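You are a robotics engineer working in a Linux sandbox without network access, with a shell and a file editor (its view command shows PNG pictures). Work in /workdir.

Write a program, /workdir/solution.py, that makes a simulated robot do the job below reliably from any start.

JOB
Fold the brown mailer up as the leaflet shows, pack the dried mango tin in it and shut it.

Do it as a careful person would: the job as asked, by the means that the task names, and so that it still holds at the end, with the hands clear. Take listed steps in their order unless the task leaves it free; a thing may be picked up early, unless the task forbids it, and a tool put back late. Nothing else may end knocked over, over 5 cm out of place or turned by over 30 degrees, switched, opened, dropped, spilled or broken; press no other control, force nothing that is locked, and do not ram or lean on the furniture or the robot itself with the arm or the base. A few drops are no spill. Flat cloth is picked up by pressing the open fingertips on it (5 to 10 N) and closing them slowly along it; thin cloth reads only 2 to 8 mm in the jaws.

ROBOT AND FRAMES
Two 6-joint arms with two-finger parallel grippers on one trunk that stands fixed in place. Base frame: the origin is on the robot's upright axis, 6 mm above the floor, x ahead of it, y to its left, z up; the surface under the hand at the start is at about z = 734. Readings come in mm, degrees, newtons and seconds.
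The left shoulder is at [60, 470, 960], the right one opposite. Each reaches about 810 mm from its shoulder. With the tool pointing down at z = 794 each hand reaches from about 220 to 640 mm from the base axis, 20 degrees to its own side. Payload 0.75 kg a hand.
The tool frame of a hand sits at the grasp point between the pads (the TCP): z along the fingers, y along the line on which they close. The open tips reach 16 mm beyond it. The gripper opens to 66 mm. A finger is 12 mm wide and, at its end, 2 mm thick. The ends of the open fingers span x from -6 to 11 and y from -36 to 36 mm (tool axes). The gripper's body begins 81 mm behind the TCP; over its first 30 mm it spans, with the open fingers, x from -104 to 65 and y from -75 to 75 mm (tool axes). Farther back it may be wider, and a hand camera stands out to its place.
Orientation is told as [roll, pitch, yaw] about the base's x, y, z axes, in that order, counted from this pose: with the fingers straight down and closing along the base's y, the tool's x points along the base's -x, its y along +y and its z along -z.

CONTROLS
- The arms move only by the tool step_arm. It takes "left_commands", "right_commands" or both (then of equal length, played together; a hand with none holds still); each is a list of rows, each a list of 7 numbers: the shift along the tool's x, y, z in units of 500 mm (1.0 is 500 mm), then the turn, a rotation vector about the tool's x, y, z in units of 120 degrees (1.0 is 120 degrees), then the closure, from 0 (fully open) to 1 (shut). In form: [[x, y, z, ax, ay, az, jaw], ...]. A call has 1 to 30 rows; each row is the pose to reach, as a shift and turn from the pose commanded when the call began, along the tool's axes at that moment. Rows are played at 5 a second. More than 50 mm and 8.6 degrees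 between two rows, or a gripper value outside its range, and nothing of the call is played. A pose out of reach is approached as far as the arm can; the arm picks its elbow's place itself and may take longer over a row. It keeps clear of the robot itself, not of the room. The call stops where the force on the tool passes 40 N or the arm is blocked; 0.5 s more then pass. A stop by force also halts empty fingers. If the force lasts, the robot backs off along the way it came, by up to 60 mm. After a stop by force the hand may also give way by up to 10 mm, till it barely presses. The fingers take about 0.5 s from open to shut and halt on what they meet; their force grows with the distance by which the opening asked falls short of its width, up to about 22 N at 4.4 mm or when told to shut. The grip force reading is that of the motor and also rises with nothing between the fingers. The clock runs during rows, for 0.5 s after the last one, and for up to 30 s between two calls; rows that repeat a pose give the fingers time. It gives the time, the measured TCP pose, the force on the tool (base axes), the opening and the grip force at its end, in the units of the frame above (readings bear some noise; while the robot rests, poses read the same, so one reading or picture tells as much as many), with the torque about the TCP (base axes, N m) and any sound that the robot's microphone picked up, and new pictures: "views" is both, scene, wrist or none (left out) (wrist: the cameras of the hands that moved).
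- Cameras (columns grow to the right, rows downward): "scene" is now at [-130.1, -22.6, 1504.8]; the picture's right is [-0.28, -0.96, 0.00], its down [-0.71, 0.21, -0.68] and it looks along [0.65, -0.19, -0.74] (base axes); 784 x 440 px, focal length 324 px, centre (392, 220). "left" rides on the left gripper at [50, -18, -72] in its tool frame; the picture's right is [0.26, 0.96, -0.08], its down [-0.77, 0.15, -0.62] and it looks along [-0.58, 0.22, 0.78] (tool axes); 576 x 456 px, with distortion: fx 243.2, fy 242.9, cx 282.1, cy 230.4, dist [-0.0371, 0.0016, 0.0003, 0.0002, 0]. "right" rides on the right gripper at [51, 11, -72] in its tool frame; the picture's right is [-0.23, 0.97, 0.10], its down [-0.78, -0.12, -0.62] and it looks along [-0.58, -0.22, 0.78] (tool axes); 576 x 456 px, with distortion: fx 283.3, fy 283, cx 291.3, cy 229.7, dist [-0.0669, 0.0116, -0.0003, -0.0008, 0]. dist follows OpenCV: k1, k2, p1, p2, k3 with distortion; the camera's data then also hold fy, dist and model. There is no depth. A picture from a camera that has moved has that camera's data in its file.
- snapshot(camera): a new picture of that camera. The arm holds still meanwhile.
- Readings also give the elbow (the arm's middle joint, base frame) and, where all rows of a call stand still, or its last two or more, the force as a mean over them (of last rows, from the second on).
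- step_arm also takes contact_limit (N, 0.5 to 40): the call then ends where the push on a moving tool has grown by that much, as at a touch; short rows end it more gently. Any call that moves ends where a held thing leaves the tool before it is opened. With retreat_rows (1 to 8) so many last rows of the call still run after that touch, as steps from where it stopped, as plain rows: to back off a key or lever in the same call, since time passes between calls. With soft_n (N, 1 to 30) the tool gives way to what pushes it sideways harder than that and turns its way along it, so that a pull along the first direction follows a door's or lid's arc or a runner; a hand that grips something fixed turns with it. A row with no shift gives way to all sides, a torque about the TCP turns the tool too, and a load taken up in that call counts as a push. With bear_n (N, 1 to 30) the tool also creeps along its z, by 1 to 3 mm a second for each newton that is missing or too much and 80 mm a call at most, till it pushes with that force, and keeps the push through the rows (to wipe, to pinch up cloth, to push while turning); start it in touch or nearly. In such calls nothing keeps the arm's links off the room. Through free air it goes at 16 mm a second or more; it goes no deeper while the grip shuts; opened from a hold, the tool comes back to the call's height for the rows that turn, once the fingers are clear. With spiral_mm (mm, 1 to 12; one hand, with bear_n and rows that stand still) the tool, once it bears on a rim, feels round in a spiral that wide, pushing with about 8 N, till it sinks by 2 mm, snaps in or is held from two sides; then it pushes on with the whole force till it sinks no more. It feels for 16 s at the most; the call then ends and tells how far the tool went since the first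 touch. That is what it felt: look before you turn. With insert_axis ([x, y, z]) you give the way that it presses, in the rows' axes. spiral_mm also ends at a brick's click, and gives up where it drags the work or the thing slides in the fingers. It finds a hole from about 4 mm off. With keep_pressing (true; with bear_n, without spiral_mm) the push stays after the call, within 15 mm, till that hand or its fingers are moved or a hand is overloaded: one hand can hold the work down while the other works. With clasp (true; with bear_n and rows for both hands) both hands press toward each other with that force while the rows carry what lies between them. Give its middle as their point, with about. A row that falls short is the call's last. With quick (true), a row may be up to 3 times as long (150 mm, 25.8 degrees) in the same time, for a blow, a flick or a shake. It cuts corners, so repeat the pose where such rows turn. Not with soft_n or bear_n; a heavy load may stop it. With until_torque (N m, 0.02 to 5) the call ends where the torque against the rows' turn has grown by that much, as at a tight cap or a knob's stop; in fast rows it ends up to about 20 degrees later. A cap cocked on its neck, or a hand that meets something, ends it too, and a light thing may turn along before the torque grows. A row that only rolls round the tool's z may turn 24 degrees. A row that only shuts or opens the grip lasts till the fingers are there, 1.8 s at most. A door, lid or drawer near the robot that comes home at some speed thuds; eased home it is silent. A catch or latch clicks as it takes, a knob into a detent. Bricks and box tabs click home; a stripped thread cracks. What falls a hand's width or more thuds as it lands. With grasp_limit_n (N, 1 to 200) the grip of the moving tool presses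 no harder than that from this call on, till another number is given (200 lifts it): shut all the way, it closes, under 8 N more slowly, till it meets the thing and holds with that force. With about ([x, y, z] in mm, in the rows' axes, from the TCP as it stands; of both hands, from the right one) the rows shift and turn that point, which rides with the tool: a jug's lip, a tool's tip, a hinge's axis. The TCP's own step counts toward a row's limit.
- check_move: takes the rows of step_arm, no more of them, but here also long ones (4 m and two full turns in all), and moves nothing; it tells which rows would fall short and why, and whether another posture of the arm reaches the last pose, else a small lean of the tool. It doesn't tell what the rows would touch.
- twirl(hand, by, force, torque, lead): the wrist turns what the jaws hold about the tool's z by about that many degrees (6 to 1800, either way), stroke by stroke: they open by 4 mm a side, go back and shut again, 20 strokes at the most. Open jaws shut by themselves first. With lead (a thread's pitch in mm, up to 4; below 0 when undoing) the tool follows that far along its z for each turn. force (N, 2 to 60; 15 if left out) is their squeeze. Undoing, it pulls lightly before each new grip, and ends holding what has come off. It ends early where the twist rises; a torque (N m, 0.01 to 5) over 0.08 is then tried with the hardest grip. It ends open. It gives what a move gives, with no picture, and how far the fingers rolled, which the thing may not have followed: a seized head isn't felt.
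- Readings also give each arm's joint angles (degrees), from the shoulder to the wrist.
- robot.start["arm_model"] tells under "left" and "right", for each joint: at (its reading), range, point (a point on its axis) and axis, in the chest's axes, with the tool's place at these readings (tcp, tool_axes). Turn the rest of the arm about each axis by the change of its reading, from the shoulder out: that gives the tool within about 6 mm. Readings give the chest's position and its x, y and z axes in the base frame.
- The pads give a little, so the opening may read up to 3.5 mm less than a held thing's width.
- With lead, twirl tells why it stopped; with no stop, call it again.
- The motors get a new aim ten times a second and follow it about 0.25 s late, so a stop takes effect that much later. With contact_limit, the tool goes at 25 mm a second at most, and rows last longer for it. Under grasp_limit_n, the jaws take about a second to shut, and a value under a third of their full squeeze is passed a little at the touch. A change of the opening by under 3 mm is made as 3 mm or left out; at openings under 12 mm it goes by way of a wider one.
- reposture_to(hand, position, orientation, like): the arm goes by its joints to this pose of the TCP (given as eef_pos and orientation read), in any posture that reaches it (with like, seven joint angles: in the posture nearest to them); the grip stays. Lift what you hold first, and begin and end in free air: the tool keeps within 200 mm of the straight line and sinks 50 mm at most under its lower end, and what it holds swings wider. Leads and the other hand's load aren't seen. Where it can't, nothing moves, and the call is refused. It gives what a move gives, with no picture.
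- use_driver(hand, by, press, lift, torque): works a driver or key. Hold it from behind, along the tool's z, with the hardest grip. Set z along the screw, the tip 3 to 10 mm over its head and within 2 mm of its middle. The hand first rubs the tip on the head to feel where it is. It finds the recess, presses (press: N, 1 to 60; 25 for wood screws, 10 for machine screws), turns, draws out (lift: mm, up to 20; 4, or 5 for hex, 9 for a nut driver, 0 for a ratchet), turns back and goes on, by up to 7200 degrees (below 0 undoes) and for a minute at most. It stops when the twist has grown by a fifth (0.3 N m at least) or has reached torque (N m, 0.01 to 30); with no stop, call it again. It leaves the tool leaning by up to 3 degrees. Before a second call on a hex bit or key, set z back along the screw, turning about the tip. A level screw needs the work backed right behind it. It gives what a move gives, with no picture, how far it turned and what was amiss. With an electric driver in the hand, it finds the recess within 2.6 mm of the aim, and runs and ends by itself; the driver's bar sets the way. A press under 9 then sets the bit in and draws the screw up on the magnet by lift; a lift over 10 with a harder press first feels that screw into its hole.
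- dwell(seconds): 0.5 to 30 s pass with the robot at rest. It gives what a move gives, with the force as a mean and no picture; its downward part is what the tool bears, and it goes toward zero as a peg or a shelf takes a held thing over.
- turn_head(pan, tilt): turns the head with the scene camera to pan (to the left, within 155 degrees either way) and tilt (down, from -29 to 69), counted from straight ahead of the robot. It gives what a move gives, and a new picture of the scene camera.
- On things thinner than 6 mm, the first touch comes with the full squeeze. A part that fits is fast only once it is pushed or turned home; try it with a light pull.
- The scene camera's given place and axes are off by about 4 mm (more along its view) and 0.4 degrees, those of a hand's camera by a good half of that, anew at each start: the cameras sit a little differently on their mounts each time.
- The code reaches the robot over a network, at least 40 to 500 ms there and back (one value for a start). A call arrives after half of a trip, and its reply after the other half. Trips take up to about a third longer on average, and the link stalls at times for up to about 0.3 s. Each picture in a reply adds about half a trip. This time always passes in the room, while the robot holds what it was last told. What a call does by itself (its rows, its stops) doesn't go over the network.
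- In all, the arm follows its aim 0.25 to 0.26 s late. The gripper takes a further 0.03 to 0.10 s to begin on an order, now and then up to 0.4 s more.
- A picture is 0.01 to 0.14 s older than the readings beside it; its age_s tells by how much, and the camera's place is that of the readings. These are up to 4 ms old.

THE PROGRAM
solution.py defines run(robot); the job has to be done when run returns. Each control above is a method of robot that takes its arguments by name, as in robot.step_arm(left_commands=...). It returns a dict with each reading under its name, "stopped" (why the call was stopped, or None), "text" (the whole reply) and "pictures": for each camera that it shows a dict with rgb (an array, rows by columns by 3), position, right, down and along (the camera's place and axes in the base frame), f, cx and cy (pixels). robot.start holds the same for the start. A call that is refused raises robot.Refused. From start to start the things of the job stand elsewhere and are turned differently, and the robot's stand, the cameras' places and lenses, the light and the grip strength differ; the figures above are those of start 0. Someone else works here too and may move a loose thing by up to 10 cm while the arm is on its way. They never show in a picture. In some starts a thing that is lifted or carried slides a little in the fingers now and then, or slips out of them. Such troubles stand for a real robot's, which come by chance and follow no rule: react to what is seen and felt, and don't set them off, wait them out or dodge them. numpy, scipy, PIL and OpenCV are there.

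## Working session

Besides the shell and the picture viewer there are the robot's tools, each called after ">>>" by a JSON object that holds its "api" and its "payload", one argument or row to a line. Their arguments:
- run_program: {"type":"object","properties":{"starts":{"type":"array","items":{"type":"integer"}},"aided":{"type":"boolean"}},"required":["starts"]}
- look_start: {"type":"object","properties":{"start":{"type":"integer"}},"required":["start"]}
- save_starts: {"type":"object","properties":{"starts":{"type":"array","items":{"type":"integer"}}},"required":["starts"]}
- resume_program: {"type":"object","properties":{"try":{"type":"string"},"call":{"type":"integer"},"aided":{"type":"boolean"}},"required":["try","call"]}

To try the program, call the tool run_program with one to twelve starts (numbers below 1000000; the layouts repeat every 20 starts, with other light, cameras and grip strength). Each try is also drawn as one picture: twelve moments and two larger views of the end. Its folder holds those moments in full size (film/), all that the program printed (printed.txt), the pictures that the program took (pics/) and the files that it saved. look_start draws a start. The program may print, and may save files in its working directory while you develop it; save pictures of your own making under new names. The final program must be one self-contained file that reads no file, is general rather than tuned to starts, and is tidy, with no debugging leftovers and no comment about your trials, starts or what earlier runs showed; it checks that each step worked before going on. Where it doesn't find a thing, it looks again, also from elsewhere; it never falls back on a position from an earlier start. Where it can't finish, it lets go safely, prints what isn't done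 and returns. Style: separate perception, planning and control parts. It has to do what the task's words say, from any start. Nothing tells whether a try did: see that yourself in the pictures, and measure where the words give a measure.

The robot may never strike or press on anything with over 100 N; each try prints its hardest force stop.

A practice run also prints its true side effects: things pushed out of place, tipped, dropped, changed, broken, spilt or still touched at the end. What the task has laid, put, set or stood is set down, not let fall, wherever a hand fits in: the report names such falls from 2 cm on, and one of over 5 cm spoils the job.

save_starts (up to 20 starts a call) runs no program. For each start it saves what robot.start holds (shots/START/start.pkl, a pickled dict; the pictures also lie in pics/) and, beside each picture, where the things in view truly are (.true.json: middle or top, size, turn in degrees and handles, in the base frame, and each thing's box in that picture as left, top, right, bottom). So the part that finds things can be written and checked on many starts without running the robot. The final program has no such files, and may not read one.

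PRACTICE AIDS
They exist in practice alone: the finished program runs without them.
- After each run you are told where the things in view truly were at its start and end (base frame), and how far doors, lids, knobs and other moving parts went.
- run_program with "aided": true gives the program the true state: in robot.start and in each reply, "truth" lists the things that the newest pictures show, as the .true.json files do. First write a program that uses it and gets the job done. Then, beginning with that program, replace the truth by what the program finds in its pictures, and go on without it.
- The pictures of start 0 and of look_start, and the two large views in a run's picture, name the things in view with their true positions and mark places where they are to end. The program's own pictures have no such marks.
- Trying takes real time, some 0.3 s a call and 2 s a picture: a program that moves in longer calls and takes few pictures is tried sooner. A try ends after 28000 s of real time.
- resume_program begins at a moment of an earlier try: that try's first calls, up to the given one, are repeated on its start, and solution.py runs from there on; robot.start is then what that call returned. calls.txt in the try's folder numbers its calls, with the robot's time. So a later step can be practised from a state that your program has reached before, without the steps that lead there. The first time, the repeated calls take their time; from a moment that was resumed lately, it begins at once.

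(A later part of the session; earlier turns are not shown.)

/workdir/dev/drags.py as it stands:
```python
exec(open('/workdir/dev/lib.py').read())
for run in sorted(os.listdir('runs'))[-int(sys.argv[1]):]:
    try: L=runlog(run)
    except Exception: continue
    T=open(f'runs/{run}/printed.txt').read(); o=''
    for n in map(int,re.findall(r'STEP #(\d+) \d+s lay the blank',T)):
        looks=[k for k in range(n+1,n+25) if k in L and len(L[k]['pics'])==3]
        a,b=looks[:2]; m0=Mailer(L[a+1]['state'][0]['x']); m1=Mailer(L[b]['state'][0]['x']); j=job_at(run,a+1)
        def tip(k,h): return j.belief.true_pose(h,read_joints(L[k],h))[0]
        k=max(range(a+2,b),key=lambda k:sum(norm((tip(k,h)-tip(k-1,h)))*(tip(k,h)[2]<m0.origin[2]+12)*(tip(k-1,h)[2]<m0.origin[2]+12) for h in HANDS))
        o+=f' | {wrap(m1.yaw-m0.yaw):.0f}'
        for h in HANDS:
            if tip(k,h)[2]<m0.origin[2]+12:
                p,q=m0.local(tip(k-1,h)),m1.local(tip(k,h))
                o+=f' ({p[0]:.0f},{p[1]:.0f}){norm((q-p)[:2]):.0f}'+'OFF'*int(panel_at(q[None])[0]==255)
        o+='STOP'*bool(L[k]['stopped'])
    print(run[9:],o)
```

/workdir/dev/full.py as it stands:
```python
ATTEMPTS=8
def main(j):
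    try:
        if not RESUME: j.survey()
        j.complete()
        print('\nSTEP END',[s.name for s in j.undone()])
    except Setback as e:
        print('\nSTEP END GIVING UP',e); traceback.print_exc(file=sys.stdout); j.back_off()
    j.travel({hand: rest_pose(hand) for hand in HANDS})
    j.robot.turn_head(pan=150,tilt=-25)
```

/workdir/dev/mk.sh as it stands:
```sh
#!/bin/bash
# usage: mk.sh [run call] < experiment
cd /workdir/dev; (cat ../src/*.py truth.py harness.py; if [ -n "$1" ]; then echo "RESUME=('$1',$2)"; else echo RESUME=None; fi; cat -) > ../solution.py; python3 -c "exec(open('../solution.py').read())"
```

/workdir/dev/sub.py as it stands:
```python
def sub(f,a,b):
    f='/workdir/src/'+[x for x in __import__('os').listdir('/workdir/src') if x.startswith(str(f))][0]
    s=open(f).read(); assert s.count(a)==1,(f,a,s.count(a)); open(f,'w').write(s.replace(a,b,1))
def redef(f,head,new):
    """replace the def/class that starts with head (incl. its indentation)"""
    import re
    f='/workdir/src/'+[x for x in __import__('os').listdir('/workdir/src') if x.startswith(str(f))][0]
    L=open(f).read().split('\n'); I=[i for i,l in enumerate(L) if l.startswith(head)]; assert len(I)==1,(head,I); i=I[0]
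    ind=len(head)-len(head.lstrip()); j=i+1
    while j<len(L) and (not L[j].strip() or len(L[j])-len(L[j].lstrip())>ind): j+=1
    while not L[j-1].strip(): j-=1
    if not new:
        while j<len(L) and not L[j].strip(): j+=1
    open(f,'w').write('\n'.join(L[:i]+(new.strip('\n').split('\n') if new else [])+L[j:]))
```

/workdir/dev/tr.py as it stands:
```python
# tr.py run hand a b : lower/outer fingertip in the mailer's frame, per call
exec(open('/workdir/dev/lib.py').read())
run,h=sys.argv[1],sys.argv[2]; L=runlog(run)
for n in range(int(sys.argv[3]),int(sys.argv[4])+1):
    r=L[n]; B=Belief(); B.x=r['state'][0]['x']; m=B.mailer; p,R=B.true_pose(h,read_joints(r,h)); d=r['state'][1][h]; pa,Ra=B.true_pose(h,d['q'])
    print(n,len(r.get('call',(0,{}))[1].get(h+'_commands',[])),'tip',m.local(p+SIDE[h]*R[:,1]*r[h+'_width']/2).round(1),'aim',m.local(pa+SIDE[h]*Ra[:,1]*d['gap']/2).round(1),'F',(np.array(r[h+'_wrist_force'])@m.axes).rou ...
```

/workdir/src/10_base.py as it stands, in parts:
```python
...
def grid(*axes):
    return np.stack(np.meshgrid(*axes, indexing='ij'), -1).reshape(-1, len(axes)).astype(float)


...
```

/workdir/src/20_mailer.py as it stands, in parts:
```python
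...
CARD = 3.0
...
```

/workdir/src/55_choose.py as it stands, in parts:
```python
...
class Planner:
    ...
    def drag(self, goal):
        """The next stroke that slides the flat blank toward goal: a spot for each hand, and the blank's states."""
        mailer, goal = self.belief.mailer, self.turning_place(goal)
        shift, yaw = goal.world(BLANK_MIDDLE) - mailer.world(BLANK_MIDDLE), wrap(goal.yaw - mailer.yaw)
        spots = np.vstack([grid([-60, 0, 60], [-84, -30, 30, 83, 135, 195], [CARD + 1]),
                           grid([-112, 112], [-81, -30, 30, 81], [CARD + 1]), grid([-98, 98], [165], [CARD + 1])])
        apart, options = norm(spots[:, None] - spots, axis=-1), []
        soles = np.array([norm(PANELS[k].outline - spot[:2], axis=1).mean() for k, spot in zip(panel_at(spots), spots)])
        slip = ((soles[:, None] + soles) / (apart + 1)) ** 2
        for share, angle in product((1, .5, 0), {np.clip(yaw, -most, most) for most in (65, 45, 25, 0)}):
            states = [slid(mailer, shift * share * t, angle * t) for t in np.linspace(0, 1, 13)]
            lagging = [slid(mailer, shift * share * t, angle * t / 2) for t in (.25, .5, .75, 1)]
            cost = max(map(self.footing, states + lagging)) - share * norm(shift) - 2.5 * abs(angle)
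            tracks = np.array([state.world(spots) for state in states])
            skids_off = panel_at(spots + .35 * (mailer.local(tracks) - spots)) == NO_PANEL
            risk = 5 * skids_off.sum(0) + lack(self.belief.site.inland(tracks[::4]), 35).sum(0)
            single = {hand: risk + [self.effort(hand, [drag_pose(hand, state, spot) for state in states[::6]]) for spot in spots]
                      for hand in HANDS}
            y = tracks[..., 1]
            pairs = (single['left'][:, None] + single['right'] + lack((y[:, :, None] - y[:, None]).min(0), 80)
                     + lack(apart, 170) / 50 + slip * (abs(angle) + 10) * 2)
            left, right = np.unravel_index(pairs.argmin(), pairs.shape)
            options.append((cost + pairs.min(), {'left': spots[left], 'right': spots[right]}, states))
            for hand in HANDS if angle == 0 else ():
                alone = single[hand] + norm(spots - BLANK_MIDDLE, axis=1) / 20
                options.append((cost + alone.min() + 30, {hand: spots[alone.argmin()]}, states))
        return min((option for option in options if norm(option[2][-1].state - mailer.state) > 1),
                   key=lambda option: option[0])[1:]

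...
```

```bash
cd /workdir && python3 dev/drags.py 4; python3 dev/brief.py 4
```

```text
151  | 43 (-111,82)47 (-0,-83)28 | 21 (100,165)12 (61,-81)21 | 4 (100,165)3 (0,-82)9
153  | 38 (-96,166)55OFF (-1,-81)56STOP | 17 (-98,168)38OFF (111,-82)17 | 8 (-98,167)13 (110,-83)7
154  | 55 (-98,166)29 (110,-27)18 | 9 (-97,163)5 (115,-78)2
159  | 53 (-112,84)29 (111,-30)20 | 46 (-110,83)28 (-0,-82)26 | 16 (-109,80)7 (1,-84)3 | 6 (101,166)3 (-111,-81)4
== 123_start151 
== 123_start153  #17LayBlaStr[! 22 stopped in row 22 (left hand): the force on the tool pa][FAIL move was stopped in row 22 (left hand): force on tool passed its limit at 4]
== 123_start154 
== 123_start159  #41LayBlaStr*
```

```bash
cd /workdir && sed -i 's/) < 255/) != NO_PANEL/' src/20_mailer.py src/45_find.py && python3 - <<'E'
exec(open('/workdir/dev/sub.py').read())
sub(55,"""        spots = np.vstack([grid([-60, 0, 60], [-84, -30, 30, 83, 135, 195], [CARD + 1]),
                           grid([-112, 112], [-81, -30, 30, 81], [CARD + 1]), grid([-98, 98], [165], [CARD + 1])])
""","""        spots = np.vstack([grid([-60, 0, 60], [-84, -30, 30, 83, 135, 165, 195], [CARD + 1]),
                           grid([-112, 112], [-81, -30, 30, 81], [CARD + 1])])
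""")
E
grep -n "NO_PANEL" src/*.py | cut -c1-150; python3 dev/tr.py 122_start159 right 68 73 | cut -c1-200; dev/mk.sh < dev/full.py
```

```text
src/20_mailer.py:45:SHEET_ORIGIN, SHEET_SCALE, NO_PANEL = np.array([-220, -130]), 4, 255
src/20_mailer.py:49:    sheet = np.full((420 * SHEET_SCALE, 440 * SHEET_SCALE), NO_PANEL, np.uint8)
src/20_mailer.py:50:    for k, outline in [(k, panel.outline) for k, panel in enumerate(PANELS)] + [(NO_PANEL, slot) for slot in SLOTS]:
src/20_mailer.py:77:    points = points[panel_at(points) != NO_PANEL]
src/45_find.py:86:        shape = panel_at(points) != NO_PANEL
src/45_find.py:218:        blank = panel_at(mailer.local(map_points(height))) != NO_PANEL
src/55_choose.py:157:            skids_off = panel_at(spots + .35 * (mailer.local(tracks) - spots)) == NO_PANEL
68 1 tip [-2.4 10.6  3.6] aim [-2.  10.9  4.1] F [-2. -3. 21.] q5 36 [439 -83 746 y-1 t0] li7
69 0 tip [-2.3 10.8  3.7] aim [-2.  10.9  4.1] F [-1. -2. 21.] q5 36 [439 -83 746 y-1 t0] li7
70 0 tip [-2.2 10.9  3.9] aim [-2.  10.9  4.1] F [-3. -3. 22.] q5 36 [439 -83 746 y-1 t0] li7
71 5 tip [-1.8 11.   3.9] aim [-2.  10.9  4.1] F [-2. -5. 18.] q5 36 [439 -83 746 y-1 t0] li7
72 26 tip [-2.1 10.9  4.4] aim [-2.1 10.9  4.4] F [ 1.  1. -1.] q5 36 [439 -84 746 y-1 t0] li9
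73 0 tip [-2.1 10.9  4.4] aim [-2.1 10.9  4.4] F [ 2.  1. -0.] q5 36 [439 -84 746 y-1 t0] li11
```

>>> {"api": "run_program", "payload": {
  "starts": [162,163,164,165,166,167,168,169,170,171,172,173],
  "aided": true
}}

```text
start 162: the program ran to its end; ended at 854 s after 251 calls; force stops 0; side effects: none; picture: runs/124_start162/film.png
truly, at the start (base frame, mm): brown mailer middle [327.0, 132.0, 745.0], turned -92.0 degrees; dried mango tin middle [304.0, -140.0, 760.0], turned 36.0 degrees; brown mailer inside top [331.0, 131.0, 746.0], turned -92.0 degrees; brown mailer right inner wall middle [320.0, -45.0, 745.0], turned to 0.0 degrees (shut 90.0, open 0.0); brown mailer right wall top middle [321.0, -16.0, 745.0], turned to 0.0 degrees (shut 90.0, open 0.0); brown mailer right outer wall middle [322.0, 14.0, 745.0], turned to -0.0 degrees (shut 90.0, open 0.0); brown mailer right back ear middle [404.0, 17.0, 745.0], turned to 0.0 degrees (shut 90.0, open 0.0); brown mailer right front ear middle [241.0, 23.0, 745.0], turned to -0.0 degrees (shut 90.0, open 0.0); brown mailer right lid wing middle [489.0, 27.0, 745.0], turned to 0.0 degrees (shut 90.0, open 0.0); brown mailer left back ear middle [412.0, 241.0, 745.0], turned to 0.0 degrees (shut 90.0, open 0.0); brown mailer left inner wall middle [333.0, 308.0, 745.0], turned to 0.0 degrees (shut 90.0, open 0.0); brown mailer left wall top middle [332.0, 279.0, 745.0], turned to 0.0 degrees (shut 90.0, open 0.0); brown mailer left outer wall middle [331.0, 249.0, 745.0], turned to -0.0 degrees (shut 90.0, open 0.0); brown mailer back wall middle [410.0, 129.0, 745.0], turned to -0.0 degrees (shut 90.0, open 0.0); brown mailer front wall middle [244.0, 135.0, 745.0], turned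 to 0.0 degrees (shut 90.0, open 0.0); brown mailer left lid wing middle [496.0, 224.0, 745.0], turned to 0.0 degrees (shut 90.0, open 0.0)
truly, at the end (base frame, mm): brown mailer right wall top middle [437.0, -94.0, 798.0], turned to 92.7 degrees (shut 90.0, open 0.0); brown mailer right outer wall middle [437.0, -97.0, 772.0], turned to 89.5 degrees (shut 90.0, open 0.0); brown mailer left wall top middle [444.0, 81.0, 798.0], turned to 91.4 degrees (shut 90.0, open 0.0); brown mailer right inner wall middle [437.0, -90.0, 772.0], turned to 86.5 degrees (shut 90.0, open 0.0); brown mailer right lid wing middle [437.0, -86.0, 776.0], turned to 88.8 degrees (shut 90.0, open 0.0); brown mailer left outer wall middle [444.0, 85.0, 772.0], turned to 89.5 degrees (shut 90.0, open 0.0); brown mailer left inner wall middle [444.0, 77.0, 772.0], turned to 87.9 degrees (shut 90.0, open 0.0); brown mailer left lid wing middle [444.0, 73.0, 776.0], turned to 88.9 degrees (shut 90.0, open 0.0); brown mailer front wall middle [384.0, -4.0, 771.0], turned to 89.2 degrees (shut 90.0, open 0.0); brown mailer tuck flap middle [387.0, -4.0, 770.0], turned to 88.4 degrees (shut 90.0, open 0.0); brown mailer lid middle [441.0, -6.0, 796.0], turned to 91.2 degrees (shut 90.0, open 0.0)
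truly, parts that move: brown mailer right inner wall turns from 90 (shut) to 0 (open) degrees: 0 at the start, 0 to 109 on the way, 86.5 at the end; brown mailer right wall top turns from 90 (shut) to 0 (open) degrees: 0 at the start, 0 to 94.1 on the way, 92.7 at the end; brown mailer right outer wall turns from 90 (shut) to 0 (open) degrees: -0 at the start, -0 to 90.5 on the way, 89.5 at the end; brown mailer right back ear turns from 90 (shut) to 0 (open) degrees: 0 at the start, -18.5 to 163.5 on the way, 89.5 at the end; brown mailer right front ear turns from 90 (shut) to 0 (open) degrees: -0 at the start, -27.1 to 170.8 on the way, 89.5 at the end; brown mailer right lid wing turns from 90 (shut) to 0 (open) degrees: 0 at the start, 0 to 169.5 on the way, 88.8 at the end; brown mailer left back ear turns from 90 (shut) to 0 (open) degrees: 0 at the start, -18.5 to 172 on the way, 89.5 at the end; brown mailer left inner wall turns from 90 (shut) to 0 (open) degrees: 0 at the start, 0 to 108 on the way, 87.9 at the end

start 163: the program ran to its end; ended at 819 s after 258 calls; force stops 0; side effects: none; picture: runs/124_start163/film.png
truly, at the start (base frame, mm): brown mailer middle [368.0, 124.0, 750.0], turned 42.0 degrees; dried mango tin middle [508.0, -124.0, 765.0], turned -83.0 degrees; brown mailer inside top [365.0, 127.0, 751.0], turned 42.0 degrees; brown mailer right lid wing middle [332.0, 314.0, 750.0], turned to 0.0 degrees (shut 90.0, open 0.0); brown mailer right back ear middle [398.0, 260.0, 750.0], turned to 0.0 degrees (shut 90.0, open 0.0); brown mailer back wall middle [313.0, 187.0, 750.0], turned to -0.0 degrees (shut 90.0, open 0.0); brown mailer lid middle [259.0, 248.0, 750.0], turned to -0.0 degrees (shut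 90.0, open 0.0); brown mailer left front ear middle [338.0, -11.0, 750.0], turned to -0.0 degrees (shut 90.0, open 0.0); brown mailer left inner wall middle [236.0, 7.0, 750.0], turned to 0.0 degrees (shut 90.0, open 0.0); brown mailer left wall top middle [258.0, 27.0, 750.0], turned to 0.0 degrees (shut 90.0, open 0.0); brown mailer left outer wall middle [280.0, 47.0, 750.0], turned to -0.0 degrees (shut 90.0, open 0.0); brown mailer right outer wall middle [456.0, 202.0, 750.0], turned to -0.0 degrees (shut 90.0, open 0.0); brown mailer tuck flap middle [207.0, 306.0, 750.0], turned to -0.0 degrees (shut 90.0, open 0.0); brown mailer right wall top middle [478.0, 222.0, 750.0], turned to 0.0 degrees (shut 90.0, open 0.0); brown mailer left lid wing middle [184.0, 183.0, 750.0], turned to 0.0 degrees (shut 90.0, open 0.0); brown mailer right inner wall middle [500.0, 242.0, 750.0], turned to 0.0 degrees (shut 90.0, open 0.0)
truly, at the end (base frame, mm): brown mailer left wall top middle [382.0, 94.0, 803.0], turned to 91.5 degrees (shut 90.0, open 0.0); brown mailer right wall top middle [388.0, -81.0, 803.0], turned to 92.7 degrees (shut 90.0, open 0.0); brown mailer left outer wall middle [382.0, 97.0, 777.0], turned to 89.5 degrees (shut 90.0, open 0.0); brown mailer left inner wall middle [382.0, 90.0, 777.0], turned to 87.7 degrees (shut 90.0, open 0.0); brown mailer left lid wing middle [382.0, 86.0, 781.0], turned to 88.8 degrees (shut 90.0, open 0.0); brown mailer right outer wall middle [388.0, -85.0, 777.0], turned to 89.5 degrees (shut 90.0, open 0.0); brown mailer right inner wall middle [387.0, -78.0, 777.0], turned to 86.5 degrees (shut 90.0, open 0.0); brown mailer right lid wing middle [387.0, -74.0, 781.0], turned to 88.8 degrees (shut 90.0, open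 0.0); brown mailer lid middle [385.0, 6.0, 801.0], turned to 91.0 degrees (shut 90.0, open 0.0); brown mailer front wall middle [328.0, 4.0, 776.0], turned to 89.1 degrees (shut 90.0, open 0.0); brown mailer tuck flap middle [331.0, 4.0, 775.0], turned to 88.5 degrees (shut 90.0, open 0.0)
truly, parts that move: brown mailer right lid wing turns from 90 (shut) to 0 (open) degrees: 0 at the start, 0 to 161.2 on the way, 88.8 at the end; brown mailer right back ear turns from 90 (shut) to 0 (open) degrees: 0 at the start, -22.2 to 164.6 on the way, 89.5 at the end; brown mailer back wall turns from 90 (shut) to 0 (open) degrees: -0 at the start, -0 to 146.4 on the way, 91.4 at the end; brown mailer lid turns from 90 (shut) to 0 (open) degrees: -0 at the start, -33.9 to 91 on the way, 91 at the end; brown mailer left front ear turns from 90 (shut) to 0 (open) degrees: -0 at the start, -31.7 to 172 on the way, 89.5 at the end; brown mailer left inner wall turns from 90 (shut) to 0 (open) degrees: 0 at the start, 0 to 105.4 on the way, 87.7 at the end; brown mailer left wall top turns from 90 (shut) to 0 (open) degrees: 0 at the start, 0 to 94.1 on the way, 91.5 at the end; brown mailer left outer wall turns from 90 (shut) to 0 (open) degrees: -0 at the start, -0 to 90.5 on the way, 89.5 at the end

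start 164: the program ran to its end; ended at 755 s after 250 calls; force stops 0; side effects: none; picture: runs/124_start164/film.png
truly, at the start (base frame, mm): brown mailer middle [394.0, -13.0, 732.0], turned -46.0 degrees; dried mango tin middle [306.0, -250.0, 747.0], turned 32.0 degrees; brown mailer inside top [396.0, -11.0, 733.0], turned -46.0 degrees; brown mailer left outer wall middle [311.0, 71.0, 732.0], turned to -0.0 degrees (shut 90.0, open 0.0); brown mailer left wall top middle [291.0, 92.0, 732.0], turned to 0.0 degrees (shut 90.0, open 0.0); brown mailer left back ear middle [374.0, 124.0, 732.0], turned to 0.0 degrees (shut 90.0, open 0.0); brown mailer left front ear middle [257.0, 10.0, 732.0], turned to -0.0 degrees (shut 90.0, open 0.0); brown mailer right front ear middle [414.0, -151.0, 732.0], turned to -0.0 degrees (shut 90.0, open 0.0); brown mailer left inner wall middle [270.0, 113.0, 732.0], turned to 0.0 degrees (shut 90.0, open 0.0); brown mailer back wall middle [453.0, 45.0, 732.0], turned to -0.0 degrees (shut 90.0, open 0.0); brown mailer front wall middle [334.0, -71.0, 732.0], turned to 0.0 degrees (shut 90.0, open 0.0); brown mailer right inner wall middle [517.0, -140.0, 732.0], turned to 0.0 degrees (shut 90.0, open 0.0); brown mailer right wall top middle [497.0, -119.0, 732.0], turned to 0.0 degrees (shut 90.0, open 0.0); brown mailer right outer wall middle [476.0, -97.0, 732.0], turned to -0.0 degrees (shut 90.0, open 0.0); brown mailer left lid wing middle [443.0, 173.0, 732.0], turned to 0.0 degrees (shut 90.0, open 0.0); brown mailer lid middle [511.0, 102.0, 732.0], turned to -0.0 degrees (shut 90.0, open 0.0)
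truly, at the end (base frame, mm): brown mailer left wall top middle [397.0, 91.0, 785.0], turned to 91.7 degrees (shut 90.0, open 0.0); brown mailer right wall top middle [399.0, -84.0, 785.0], turned to 92.9 degrees (shut 90.0, open 0.0); brown mailer left outer wall middle [397.0, 94.0, 759.0], turned to 89.5 degrees (shut 90.0, open 0.0); brown mailer right outer wall middle [399.0, -88.0, 759.0], turned to 89.5 degrees (shut 90.0, open 0.0); brown mailer left inner wall middle [397.0, 87.0, 759.0], turned to 87.5 degrees (shut 90.0, open 0.0); brown mailer left lid wing middle [397.0, 83.0, 763.0], turned to 88.8 degrees (shut 90.0, open 0.0); brown mailer right inner wall middle [399.0, -81.0, 759.0], turned to 86.4 degrees (shut 90.0, open 0.0); brown mailer right lid wing middle [399.0, -77.0, 763.0], turned to 88.8 degrees (shut 90.0, open 0.0); brown mailer front wall middle [341.0, 3.0, 758.0], turned to 89.2 degrees (shut 90.0, open 0.0); brown mailer lid middle [399.0, 3.0, 783.0], turned to 91.2 degrees (shut 90.0, open 0.0); brown mailer tuck flap middle [344.0, 3.0, 757.0], turned to 88.4 degrees (shut 90.0, open 0.0)
truly, parts that move: brown mailer left outer wall turns from 90 (shut) to 0 (open) degrees: -0 at the start, -0 to 90.5 on the way, 89.5 at the end; brown mailer left wall top turns from 90 (shut) to 0 (open) degrees: 0 at the start, 0 to 94.8 on the way, 91.7 at the end; brown mailer left back ear turns from 90 (shut) to 0 (open) degrees: 0 at the start, -21.2 to 164.7 on the way, 89.5 at the end; brown mailer left front ear turns from 90 (shut) to 0 (open) degrees: -0 at the start, -26.3 to 172 on the way, 89.5 at the end; brown mailer right front ear turns from 90 (shut) to 0 (open) degrees: -0 at the start, -26.3 to 165.4 on the way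, 89.5 at the end; brown mailer left inner wall turns from 90 (shut) to 0 (open) degrees: 0 at the start, 0 to 104.5 on the way, 87.5 at the end; brown mailer back wall turns from 90 (shut) to 0 (open) degrees: -0 at the start, -0.4 to 146.1 on the way, 91.3 at the end; brown mailer front wall turns from 90 (shut) to 0 (open) degrees: 0 at the start, 0 to 148.2 on the way, 89.2 at the end

start 165: the program ran to its end; ended at 803 s after 261 calls; force stops 0; side effects: none; picture: runs/124_start165/film.png
truly, at the start (base frame, mm): brown mailer middle [377.0, 143.0, 738.0], turned -20.0 degrees; dried mango tin middle [458.0, -100.0, 754.0], turned -47.0 degrees; brown mailer inside top [378.0, 147.0, 740.0], turned -20.0 degrees; brown mailer lid middle [432.0, 298.0, 738.0], turned to -0.0 degrees (shut 90.0, open 0.0); brown mailer tuck flap middle [458.0, 371.0, 738.0], turned to -0.0 degrees (shut 90.0, open 0.0); brown mailer left lid wing middle [339.0, 332.0, 738.0], turned to 0.0 degrees (shut 90.0, open 0.0); brown mailer right lid wing middle [525.0, 266.0, 738.0], turned to 0.0 degrees (shut 90.0, open 0.0); brown mailer back wall middle [405.0, 221.0, 738.0], turned to -0.0 degrees (shut 90.0, open 0.0); brown mailer left back ear middle [299.0, 257.0, 738.0], turned to 0.0 degrees (shut 90.0, open 0.0); brown mailer right back ear middle [510.0, 182.0, 738.0], turned to 0.0 degrees (shut 90.0, open 0.0); brown mailer front wall middle [349.0, 65.0, 738.0], turned to 0.0 degrees (shut 90.0, open 0.0); brown mailer right front ear middle [455.0, 28.0, 738.0], turned to -0.0 degrees (shut 90.0, open 0.0); brown mailer left outer wall middle [266.0, 182.0, 738.0], turned to -0.0 degrees (shut 90.0, open 0.0); brown mailer right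 outer wall middle [488.0, 103.0, 738.0], turned to -0.0 degrees (shut 90.0, open 0.0); brown mailer left front ear middle [244.0, 104.0, 738.0], turned to -0.0 degrees (shut 90.0, open 0.0); brown mailer left wall top middle [238.0, 192.0, 738.0], turned to -0.0 degrees (shut 90.0, open 0.0)
truly, at the end (base frame, mm): brown mailer left wall top middle [411.0, 86.0, 791.0], turned to 91.4 degrees (shut 90.0, open 0.0); brown mailer right wall top middle [412.0, -90.0, 791.0], turned to 92.7 degrees (shut 90.0, open 0.0); brown mailer left outer wall middle [411.0, 89.0, 765.0], turned to 89.5 degrees (shut 90.0, open 0.0); brown mailer left inner wall middle [411.0, 82.0, 765.0], turned to 87.8 degrees (shut 90.0, open 0.0); brown mailer left lid wing middle [411.0, 78.0, 770.0], turned to 88.8 degrees (shut 90.0, open 0.0); brown mailer right outer wall middle [412.0, -93.0, 765.0], turned to 89.5 degrees (shut 90.0, open 0.0); brown mailer right inner wall middle [412.0, -86.0, 765.0], turned to 86.6 degrees (shut 90.0, open 0.0); brown mailer right lid wing middle [412.0, -82.0, 770.0], turned to 88.8 degrees (shut 90.0, open 0.0); brown mailer front wall middle [355.0, -2.0, 764.0], turned to 89.2 degrees (shut 90.0, open 0.0); brown mailer tuck flap middle [358.0, -2.0, 764.0], turned to 88.4 degrees (shut 90.0, open 0.0); brown mailer lid middle [412.0, -2.0, 789.0], turned to 91.2 degrees (shut 90.0, open 0.0)
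truly, parts that move: brown mailer lid turns from 90 (shut) to 0 (open) degrees: -0 at the start, -34 to 91.2 on the way, 91.2 at the end; brown mailer tuck flap turns from 90 (shut) to 0 (open) degrees: -0 at the start, -0 to 127.2 on the way, 88.4 at the end; brown mailer left lid wing turns from 90 (shut) to 0 (open) degrees: 0 at the start, -1.5 to 168.3 on the way, 88.8 at the end; brown mailer right lid wing turns from 90 (shut) to 0 (open) degrees: 0 at the start, 0 to 164.9 on the way, 88.8 at the end; brown mailer back wall turns from 90 (shut) to 0 (open) degrees: -0 at the start, -0 to 146.9 on the way, 91.2 at the end; brown mailer left back ear turns from 90 (shut) to 0 (open) degrees: 0 at the start, -23.3 to 168.9 on the way, 89.5 at the end; brown mailer right back ear turns from 90 (shut) to 0 (open) degrees: 0 at the start, -23.3 to 166.2 on the way, 89.5 at the end; brown mailer front wall turns from 90 (shut) to 0 (open) degrees: 0 at the start, 0 to 149.8 on the way, 89.2 at the end

start 166: the program ran to its end; ended at 817 s after 265 calls; force stops 0; side effects: none; picture: runs/124_start166/film.png
truly, at the start (base frame, mm): brown mailer middle [338.0, 115.0, 747.0], turned -112.0 degrees; dried mango tin middle [489.0, -259.0, 762.0], turned 120.0 degrees; brown mailer inside top [341.0, 113.0, 748.0], turned -112.0 degrees; brown mailer left outer wall middle [381.0, 224.0, 747.0], turned to -0.0 degrees (shut 90.0, open 0.0); brown mailer left wall top middle [392.0, 252.0, 747.0], turned to 0.0 degrees (shut 90.0, open 0.0); brown mailer left front ear middle [303.0, 249.0, 747.0], turned to -0.0 degrees (shut 90.0, open 0.0); brown mailer left inner wall middle [402.0, 279.0, 747.0], turned to 0.0 degrees (shut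 90.0, open 0.0); brown mailer right back ear middle [372.0, -20.0, 747.0], turned to 0.0 degrees (shut 90.0, open 0.0); brown mailer right lid wing middle [455.0, -38.0, 747.0], turned to 0.0 degrees (shut 90.0, open 0.0); brown mailer right inner wall middle [273.0, -50.0, 747.0], turned to 0.0 degrees (shut 90.0, open 0.0); brown mailer left back ear middle [455.0, 189.0, 747.0], turned to 0.0 degrees (shut 90.0, open 0.0); brown mailer front wall middle [261.0, 145.0, 747.0], turned to 0.0 degrees (shut 90.0, open 0.0); brown mailer right wall top middle [284.0, -22.0, 747.0], turned to 0.0 degrees (shut 90.0, open 0.0); brown mailer back wall middle [415.0, 84.0, 747.0], turned to -0.0 degrees (shut 90.0, open 0.0); brown mailer right outer wall middle [294.0, 6.0, 747.0], turned to -0.0 degrees (shut 90.0, open 0.0); brown mailer left lid wing middle [528.0, 146.0, 747.0], turned to 0.0 degrees (shut 90.0, open 0.0)
truly, at the end (base frame, mm): brown mailer left wall top middle [389.0, 91.0, 800.0], turned to 91.6 degrees (shut 90.0, open 0.0); brown mailer right wall top middle [386.0, -85.0, 800.0], turned to 92.9 degrees (shut 90.0, open 0.0); brown mailer left outer wall middle [389.0, 94.0, 774.0], turned to 89.5 degrees (shut 90.0, open 0.0); brown mailer left inner wall middle [389.0, 87.0, 774.0], turned to 87.7 degrees (shut 90.0, open 0.0); brown mailer left lid wing middle [390.0, 83.0, 778.0], turned to 88.8 degrees (shut 90.0, open 0.0); brown mailer right outer wall middle [386.0, -88.0, 774.0], turned to 89.5 degrees (shut 90.0, open 0.0); brown mailer right inner wall middle [386.0, -81.0, 774.0], turned to 86.3 degrees (shut 90.0, open 0.0); brown mailer right lid wing middle [386.0, -77.0, 778.0], turned to 88.8 degrees (shut 90.0, open 0.0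); brown mailer front wall middle [331.0, 4.0, 773.0], turned to 89.3 degrees (shut 90.0, open 0.0); brown mailer lid middle [388.0, 3.0, 798.0], turned to 91.5 degrees (shut 90.0, open 0.0); brown mailer tuck flap middle [334.0, 4.0, 772.0], turned to 88.0 degrees (shut 90.0, open 0.0)
truly, parts that move: brown mailer left outer wall turns from 90 (shut) to 0 (open) degrees: -0 at the start, -0 to 90.6 on the way, 89.5 at the end; brown mailer left wall top turns from 90 (shut) to 0 (open) degrees: 0 at the start, 0 to 94.2 on the way, 91.6 at the end; brown mailer left front ear turns from 90 (shut) to 0 (open) degrees: -0 at the start, -28.6 to 172 on the way, 89.5 at the end; brown mailer left inner wall turns from 90 (shut) to 0 (open) degrees: 0 at the start, 0 to 107.6 on the way, 87.7 at the end; brown mailer right back ear turns from 90 (shut) to 0 (open) degrees: 0 at the start, -17 to 166.6 on the way, 89.5 at the end; brown mailer right lid wing turns from 90 (shut) to 0 (open) degrees: 0 at the start, 0 to 158.5 on the way, 88.8 at the end; brown mailer right inner wall turns from 90 (shut) to 0 (open) degrees: 0 at the start, 0 to 108.6 on the way, 86.3 at the end; brown mailer left back ear turns from 90 (shut) to 0 (open) degrees: 0 at the start, -17 to 167.7 on the way, 89.5 at the end

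start 167: the program ran to its end; ended at 1042 s after 288 calls; force stops 0; side effects: none; picture: runs/124_start167/film.png
truly, at the start (base frame, mm): brown mailer middle [455.0, -21.0, 740.0], turned -146.0 degrees; dried mango tin middle [403.0, -338.0, 756.0], turned -154.0 degrees; brown mailer inside top [457.0, -25.0, 742.0], turned -146.0 degrees; brown mailer right front ear middle [316.0, -17.0, 740.0], turned to -0.0 degrees (shut 90.0, open 0.0); brown mailer front wall middle [408.0, 47.0, 740.0], turned to 0.0 degrees (shut 90.0, open 0.0); brown mailer right outer wall middle [358.0, -87.0, 740.0], turned to -0.0 degrees (shut 90.0, open 0.0); brown mailer right wall top middle [333.0, -104.0, 740.0], turned to 0.0 degrees (shut 90.0, open 0.0); brown mailer right lid wing middle [467.0, -214.0, 740.0], turned to 0.0 degrees (shut 90.0, open 0.0); brown mailer right back ear middle [408.0, -152.0, 740.0], turned to 0.0 degrees (shut 90.0, open 0.0); brown mailer right inner wall middle [309.0, -121.0, 740.0], turned to 0.0 degrees (shut 90.0, open 0.0); brown mailer left front ear middle [501.0, 110.0, 740.0], turned to -0.0 degrees (shut 90.0, open 0.0); brown mailer lid middle [548.0, -157.0, 740.0], turned to -0.0 degrees (shut 90.0, open 0.0); brown mailer back wall middle [502.0, -90.0, 740.0], turned to -0.0 degrees (shut 90.0, open 0.0); brown mailer tuck flap middle [591.0, -221.0, 740.0], turned to -0.0 degrees (shut 90.0, open 0.0); brown mailer left outer wall middle [552.0, 45.0, 740.0], turned to -0.0 degrees (shut 90.0, open 0.0); brown mailer left wall top middle [576.0, 62.0, 740.0], turned to 0.0 degrees (shut 90.0, open 0.0)
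truly, at the end (base frame, mm): brown mailer right wall top middle [427.0, -122.0, 793.0], turned to 92.9 degrees (shut 90.0, open 0.0); brown mailer right outer wall middle [427.0, -126.0, 767.0], turned to 89.5 degrees (shut 90.0, open 0.0); brown mailer right lid wing middle [427.0, -114.0, 772.0], turned to 89.2 degrees (shut 90.0, open 0.0); brown mailer right inner wall middle [427.0, -118.0, 767.0], turned to 86.4 degrees (shut 90.0, open 0.0); brown mailer left wall top middle [428.0, 53.0, 793.0], turned to 91.3 degrees (shut 90.0, open 0.0); brown mailer front wall middle [371.0, -34.0, 766.0], turned to 89.3 degrees (shut 90.0, open 0.0); brown mailer tuck flap middle [374.0, -34.0, 766.0], turned to 88.3 degrees (shut 90.0, open 0.0); brown mailer lid middle [428.0, -35.0, 791.0], turned to 91.2 degrees (shut 90.0, open 0.0); brown mailer left outer wall middle [428.0, 56.0, 767.0], turned to 89.5 degrees (shut 90.0, open 0.0); brown mailer left inner wall middle [428.0, 49.0, 767.0], turned to 87.9 degrees (shut 90.0, open 0.0); brown mailer left lid wing middle [428.0, 45.0, 772.0], turned to 88.8 degrees (shut 90.0, open 0.0)
truly, parts that move: brown mailer right front ear turns from 90 (shut) to 0 (open) degrees: -0 at the start, -31.4 to 171.9 on the way, 89.5 at the end; brown mailer front wall turns from 90 (shut) to 0 (open) degrees: 0 at the start, 0 to 149.9 on the way, 89.3 at the end; brown mailer right outer wall turns from 90 (shut) to 0 (open) degrees: -0 at the start, -0 to 90.5 on the way, 89.5 at the end; brown mailer right wall top turns from 90 (shut) to 0 (open) degrees: 0 at the start, 0 to 94.1 on the way, 92.9 at the end; brown mailer right lid wing turns from 90 (shut) to 0 (open) degrees: 0 at the start, 0 to 172 on the way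, 89.2 at the end; brown mailer right back ear turns from 90 (shut) to 0 (open) degrees: 0 at the start, -23.2 to 167.2 on the way, 89.5 at the end; brown mailer right inner wall turns from 90 (shut) to 0 (open) degrees: 0 at the start, 0 to 108.3 on the way, 86.4 at the end; brown mailer left front ear turns from 90 (shut) to 0 (open) degrees: -0 at the start, -31.4 to 172 on the way, 89.5 at the end

start 168: the program ran to its end; ended at 984 s after 323 calls; force stops 0; side effects: none; picture: runs/124_start168/film.png
truly, at the start (base frame, mm): brown mailer middle [464.0, 144.0, 738.0], turned -26.0 degrees; dried mango tin middle [390.0, -71.0, 754.0], turned 117.0 degrees; brown mailer inside top [465.0, 147.0, 740.0], turned -26.0 degrees; brown mailer left lid wing middle [446.0, 336.0, 738.0], turned to 0.0 degrees (shut 90.0, open 0.0); brown mailer left back ear middle [398.0, 266.0, 738.0], turned to 0.0 degrees (shut 90.0, open 0.0); brown mailer lid middle [534.0, 292.0, 738.0], turned to -0.0 degrees (shut 90.0, open 0.0); brown mailer back wall middle [499.0, 219.0, 738.0], turned to -0.0 degrees (shut 90.0, open 0.0); brown mailer left outer wall middle [358.0, 194.0, 738.0], turned to -0.0 degrees (shut 90.0, open 0.0); brown mailer front wall middle [428.0, 69.0, 738.0], turned to 0.0 degrees (shut 90.0, open 0.0); brown mailer left wall top middle [331.0, 207.0, 738.0], turned to -0.0 degrees (shut 90.0, open 0.0); brown mailer left inner wall middle [304.0, 220.0, 738.0], turned to -0.0 degrees (shut 90.0, open 0.0); brown mailer tuck flap middle [568.0, 362.0, 738.0], turned to -0.0 degrees (shut 90.0, open 0.0); brown mailer left front ear middle [327.0, 118.0, 738.0], turned to -0.0 degrees (shut 90.0, open 0.0); brown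 mailer right front ear middle [530.0, 22.0, 738.0], turned to -0.0 degrees (shut 90.0, open 0.0); brown mailer right lid wing middle [624.0, 251.0, 738.0], turned to 0.0 degrees (shut 90.0, open 0.0); brown mailer right back ear middle [600.0, 169.0, 738.0], turned to 0.0 degrees (shut 90.0, open 0.0)
truly, at the end (base frame, mm): brown mailer left wall top middle [404.0, 93.0, 791.0], turned to 91.8 degrees (shut 90.0, open 0.0); brown mailer right wall top middle [398.0, -82.0, 791.0], turned to 92.7 degrees (shut 90.0, open 0.0); brown mailer left outer wall middle [404.0, 96.0, 765.0], turned to 89.5 degrees (shut 90.0, open 0.0); brown mailer right outer wall middle [398.0, -86.0, 765.0], turned to 89.5 degrees (shut 90.0, open 0.0); brown mailer left inner wall middle [404.0, 89.0, 765.0], turned to 87.4 degrees (shut 90.0, open 0.0); brown mailer left lid wing middle [403.0, 85.0, 770.0], turned to 88.8 degrees (shut 90.0, open 0.0); brown mailer right inner wall middle [398.0, -78.0, 765.0], turned to 86.5 degrees (shut 90.0, open 0.0); brown mailer right lid wing middle [398.0, -74.0, 770.0], turned to 88.8 degrees (shut 90.0, open 0.0); brown mailer front wall middle [344.0, 7.0, 764.0], turned to 89.0 degrees (shut 90.0, open 0.0); brown mailer tuck flap middle [347.0, 7.0, 764.0], turned to 88.5 degrees (shut 90.0, open 0.0); brown mailer lid middle [401.0, 5.0, 789.0], turned to 91.0 degrees (shut 90.0, open 0.0)
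truly, parts that move: brown mailer left lid wing turns from 90 (shut) to 0 (open) degrees: 0 at the start, -1.5 to 169.9 on the way, 88.8 at the end; brown mailer left back ear turns from 90 (shut) to 0 (open) degrees: 0 at the start, -16 to 172 on the way, 89.5 at the end; brown mailer lid turns from 90 (shut) to 0 (open) degrees: -0 at the start, -29.5 to 91 on the way, 91 at the end; brown mailer back wall turns from 90 (shut) to 0 (open) degrees: -0 at the start, -0 to 143.9 on the way, 91.4 at the end; brown mailer left outer wall turns from 90 (shut) to 0 (open) degrees: -0 at the start, -0 to 90.5 on the way, 89.5 at the end; brown mailer front wall turns from 90 (shut) to 0 (open) degrees: 0 at the start, -0.1 to 148.5 on the way, 89 at the end; brown mailer left wall top turns from 90 (shut) to 0 (open) degrees: -0 at the start, -0 to 94.1 on the way, 91.8 at the end; brown mailer left inner wall turns from 90 (shut) to 0 (open) degrees: -0 at the start, -0 to 107.5 on the way, 87.4 at the end

start 169: the program ran to its end; ended at 855 s after 262 calls; force stops 0; side effects: none; picture: runs/124_start169/film.png
truly, at the start (base frame, mm): brown mailer middle [458.0, 161.0, 750.0], turned -170.0 degrees; dried mango tin middle [356.0, -138.0, 765.0], turned 133.0 degrees; brown mailer inside top [459.0, 157.0, 751.0], turned -170.0 degrees; brown mailer right lid wing middle [391.0, -19.0, 750.0], turned to 0.0 degrees (shut 90.0, open 0.0); brown mailer right back ear middle [363.0, 61.0, 750.0], turned to 0.0 degrees (shut 90.0, open 0.0); brown mailer tuck flap middle [502.0, -77.0, 750.0], turned to -0.0 degrees (shut 90.0, open 0.0); brown mailer lid middle [488.0, 0.0, 750.0], turned to -0.0 degrees (shut 90.0, open 0.0);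 brown mailer right front ear middle [333.0, 222.0, 750.0], turned to -0.0 degrees (shut 90.0, open 0.0); brown mailer back wall middle [473.0, 80.0, 750.0], turned to -0.0 degrees (shut 90.0, open 0.0); brown mailer right inner wall middle [284.0, 130.0, 750.0], turned to 0.0 degrees (shut 90.0, open 0.0); brown mailer right wall top middle [313.0, 135.0, 750.0], turned to 0.0 degrees (shut 90.0, open 0.0); brown mailer front wall middle [443.0, 243.0, 750.0], turned to 0.0 degrees (shut 90.0, open 0.0); brown mailer right outer wall middle [343.0, 140.0, 750.0], turned to -0.0 degrees (shut 90.0, open 0.0); brown mailer left lid wing middle [585.0, 16.0, 750.0], turned to 0.0 degrees (shut 90.0, open 0.0); brown mailer left front ear middle [554.0, 262.0, 750.0], turned to -0.0 degrees (shut 90.0, open 0.0); brown mailer left back ear middle [583.0, 101.0, 750.0], turned to 0.0 degrees (shut 90.0, open 0.0)
truly, at the end (base frame, mm): brown mailer left wall top middle [412.0, 90.0, 803.0], turned to 91.6 degrees (shut 90.0, open 0.0); brown mailer right wall top middle [411.0, -85.0, 803.0], turned to 92.6 degrees (shut 90.0, open 0.0); brown mailer left outer wall middle [412.0, 93.0, 777.0], turned to 89.5 degrees (shut 90.0, open 0.0); brown mailer left inner wall middle [412.0, 86.0, 777.0], turned to 87.6 degrees (shut 90.0, open 0.0); brown mailer left lid wing middle [412.0, 82.0, 781.0], turned to 90.7 degrees (shut 90.0, open 0.0); brown mailer right outer wall middle [411.0, -89.0, 777.0], turned to 89.5 degrees (shut 90.0, open 0.0); brown mailer right inner wall middle [411.0, -82.0, 777.0], turned to 86.6 degrees (shut 90.0, open 0.0); brown mailer right lid wing middle [411.0, -77.0, 781.0], turned to 89.4 degrees (shut 90.0, open 0.0); brown mailer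 front wall middle [354.0, 3.0, 776.0], turned to 89.3 degrees (shut 90.0, open 0.0); brown mailer tuck flap middle [358.0, 3.0, 775.0], turned to 88.0 degrees (shut 90.0, open 0.0); brown mailer lid middle [412.0, 2.0, 801.0], turned to 91.5 degrees (shut 90.0, open 0.0)
truly, parts that move: brown mailer right lid wing turns from 90 (shut) to 0 (open) degrees: 0 at the start, 0 to 172 on the way, 89.4 at the end; brown mailer right back ear turns from 90 (shut) to 0 (open) degrees: 0 at the start, -15.5 to 167.2 on the way, 89.5 at the end; brown mailer tuck flap turns from 90 (shut) to 0 (open) degrees: -0 at the start, -0 to 129.9 on the way, 88 at the end; brown mailer lid turns from 90 (shut) to 0 (open) degrees: -0 at the start, -28.7 to 91.5 on the way, 91.5 at the end; brown mailer right front ear turns from 90 (shut) to 0 (open) degrees: -0 at the start, -29.4 to 170.7 on the way, 89.5 at the end; brown mailer back wall turns from 90 (shut) to 0 (open) degrees: -0 at the start, -0 to 143.8 on the way, 90.9 at the end; brown mailer right inner wall turns from 90 (shut) to 0 (open) degrees: 0 at the start, 0 to 109 on the way, 86.6 at the end; brown mailer right wall top turns from 90 (shut) to 0 (open) degrees: 0 at the start, -0.1 to 94.1 on the way, 92.6 at the end

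start 170: the program ran to its end; ended at 774 s after 245 calls; force stops 0; side effects: none; picture: runs/124_start170/film.png
truly, at the start (base frame, mm): brown mailer middle [342.0, 121.0, 740.0], turned -132.0 degrees; dried mango tin middle [503.0, -149.0, 755.0], turned -138.0 degrees; brown mailer inside top [345.0, 118.0, 741.0], turned -132.0 degrees; brown mailer left inner wall middle [460.0, 252.0, 740.0], turned to 0.0 degrees (shut 90.0, open 0.0); brown mailer left wall top middle [440.0, 230.0, 740.0], turned to 0.0 degrees (shut 90.0, open 0.0); brown mailer left outer wall middle [420.0, 208.0, 740.0], turned to -0.0 degrees (shut 90.0, open 0.0); brown mailer left front ear middle [356.0, 259.0, 740.0], turned to -0.0 degrees (shut 90.0, open 0.0); brown mailer right lid wing middle [399.0, -63.0, 740.0], turned to 0.0 degrees (shut 90.0, open 0.0); brown mailer right back ear middle [327.0, -17.0, 740.0], turned to 0.0 degrees (shut 90.0, open 0.0); brown mailer left back ear middle [477.0, 149.0, 740.0], turned to 0.0 degrees (shut 90.0, open 0.0); brown mailer right inner wall middle [223.0, -11.0, 740.0], turned to 0.0 degrees (shut 90.0, open 0.0); brown mailer right wall top middle [243.0, 11.0, 740.0], turned to 0.0 degrees (shut 90.0, open 0.0); brown mailer right outer wall middle [263.0, 33.0, 740.0], turned to -0.0 degrees (shut 90.0, open 0.0); brown mailer lid middle [464.0, 11.0, 740.0], turned to -0.0 degrees (shut 90.0, open 0.0); brown mailer front wall middle [280.0, 176.0, 740.0], turned to 0.0 degrees (shut 90.0, open 0.0); brown mailer back wall middle [403.0, 65.0, 740.0], turned to -0.0 degrees (shut 90.0, open 0.0)
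truly, at the end (base frame, mm): brown mailer right wall top middle [427.0, -91.0, 793.0], turned to 92.8 degrees (shut 90.0, open 0.0); brown mailer left wall top middle [431.0, 85.0, 793.0], turned to 91.5 degrees (shut 90.0, open 0.0); brown mailer right outer wall middle [427.0, -94.0, 767.0], turned to 89.5 degrees (shut 90.0, open 0.0); brown mailer right inner wall middle [427.0, -87.0, 767.0], turned to 86.4 degrees (shut 90.0, open 0.0); brown mailer right lid wing middle [427.0, -83.0, 771.0], turned to 88.8 degrees (shut 90.0, open 0.0); brown mailer left outer wall middle [431.0, 88.0, 767.0], turned to 89.5 degrees (shut 90.0, open 0.0); brown mailer left inner wall middle [431.0, 81.0, 767.0], turned to 87.7 degrees (shut 90.0, open 0.0); brown mailer left lid wing middle [431.0, 77.0, 771.0], turned to 88.8 degrees (shut 90.0, open 0.0); brown mailer front wall middle [372.0, -2.0, 766.0], turned to 89.1 degrees (shut 90.0, open 0.0); brown mailer tuck flap middle [375.0, -2.0, 765.0], turned to 88.5 degrees (shut 90.0, open 0.0); brown mailer lid middle [429.0, -3.0, 791.0], turned to 91.0 degrees (shut 90.0, open 0.0)
truly, parts that move: brown mailer left inner wall turns from 90 (shut) to 0 (open) degrees: 0 at the start, 0 to 108.4 on the way, 87.7 at the end; brown mailer left wall top turns from 90 (shut) to 0 (open) degrees: 0 at the start, 0 to 94.2 on the way, 91.5 at the end; brown mailer left outer wall turns from 90 (shut) to 0 (open) degrees: -0 at the start, -0 to 90.5 on the way, 89.5 at the end; brown mailer left front ear turns from 90 (shut) to 0 (open) degrees: -0 at the start, -26 to 172 on the way, 89.5 at the end; brown mailer right lid wing turns from 90 (shut) to 0 (open) degrees: 0 at the start, 0 to 156.3 on the way, 88.8 at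 the end; brown mailer right back ear turns from 90 (shut) to 0 (open) degrees: 0 at the start, -16.2 to 165.8 on the way, 89.5 at the end; brown mailer left back ear turns from 90 (shut) to 0 (open) degrees: 0 at the start, -16.2 to 171.1 on the way, 89.5 at the end; brown mailer right inner wall turns from 90 (shut) to 0 (open) degrees: 0 at the start, 0 to 109.4 on the way, 86.4 at the end

start 171: the program ran to its end; ended at 808 s after 265 calls; force stops 0; side effects: none; picture: runs/124_start171/film.png
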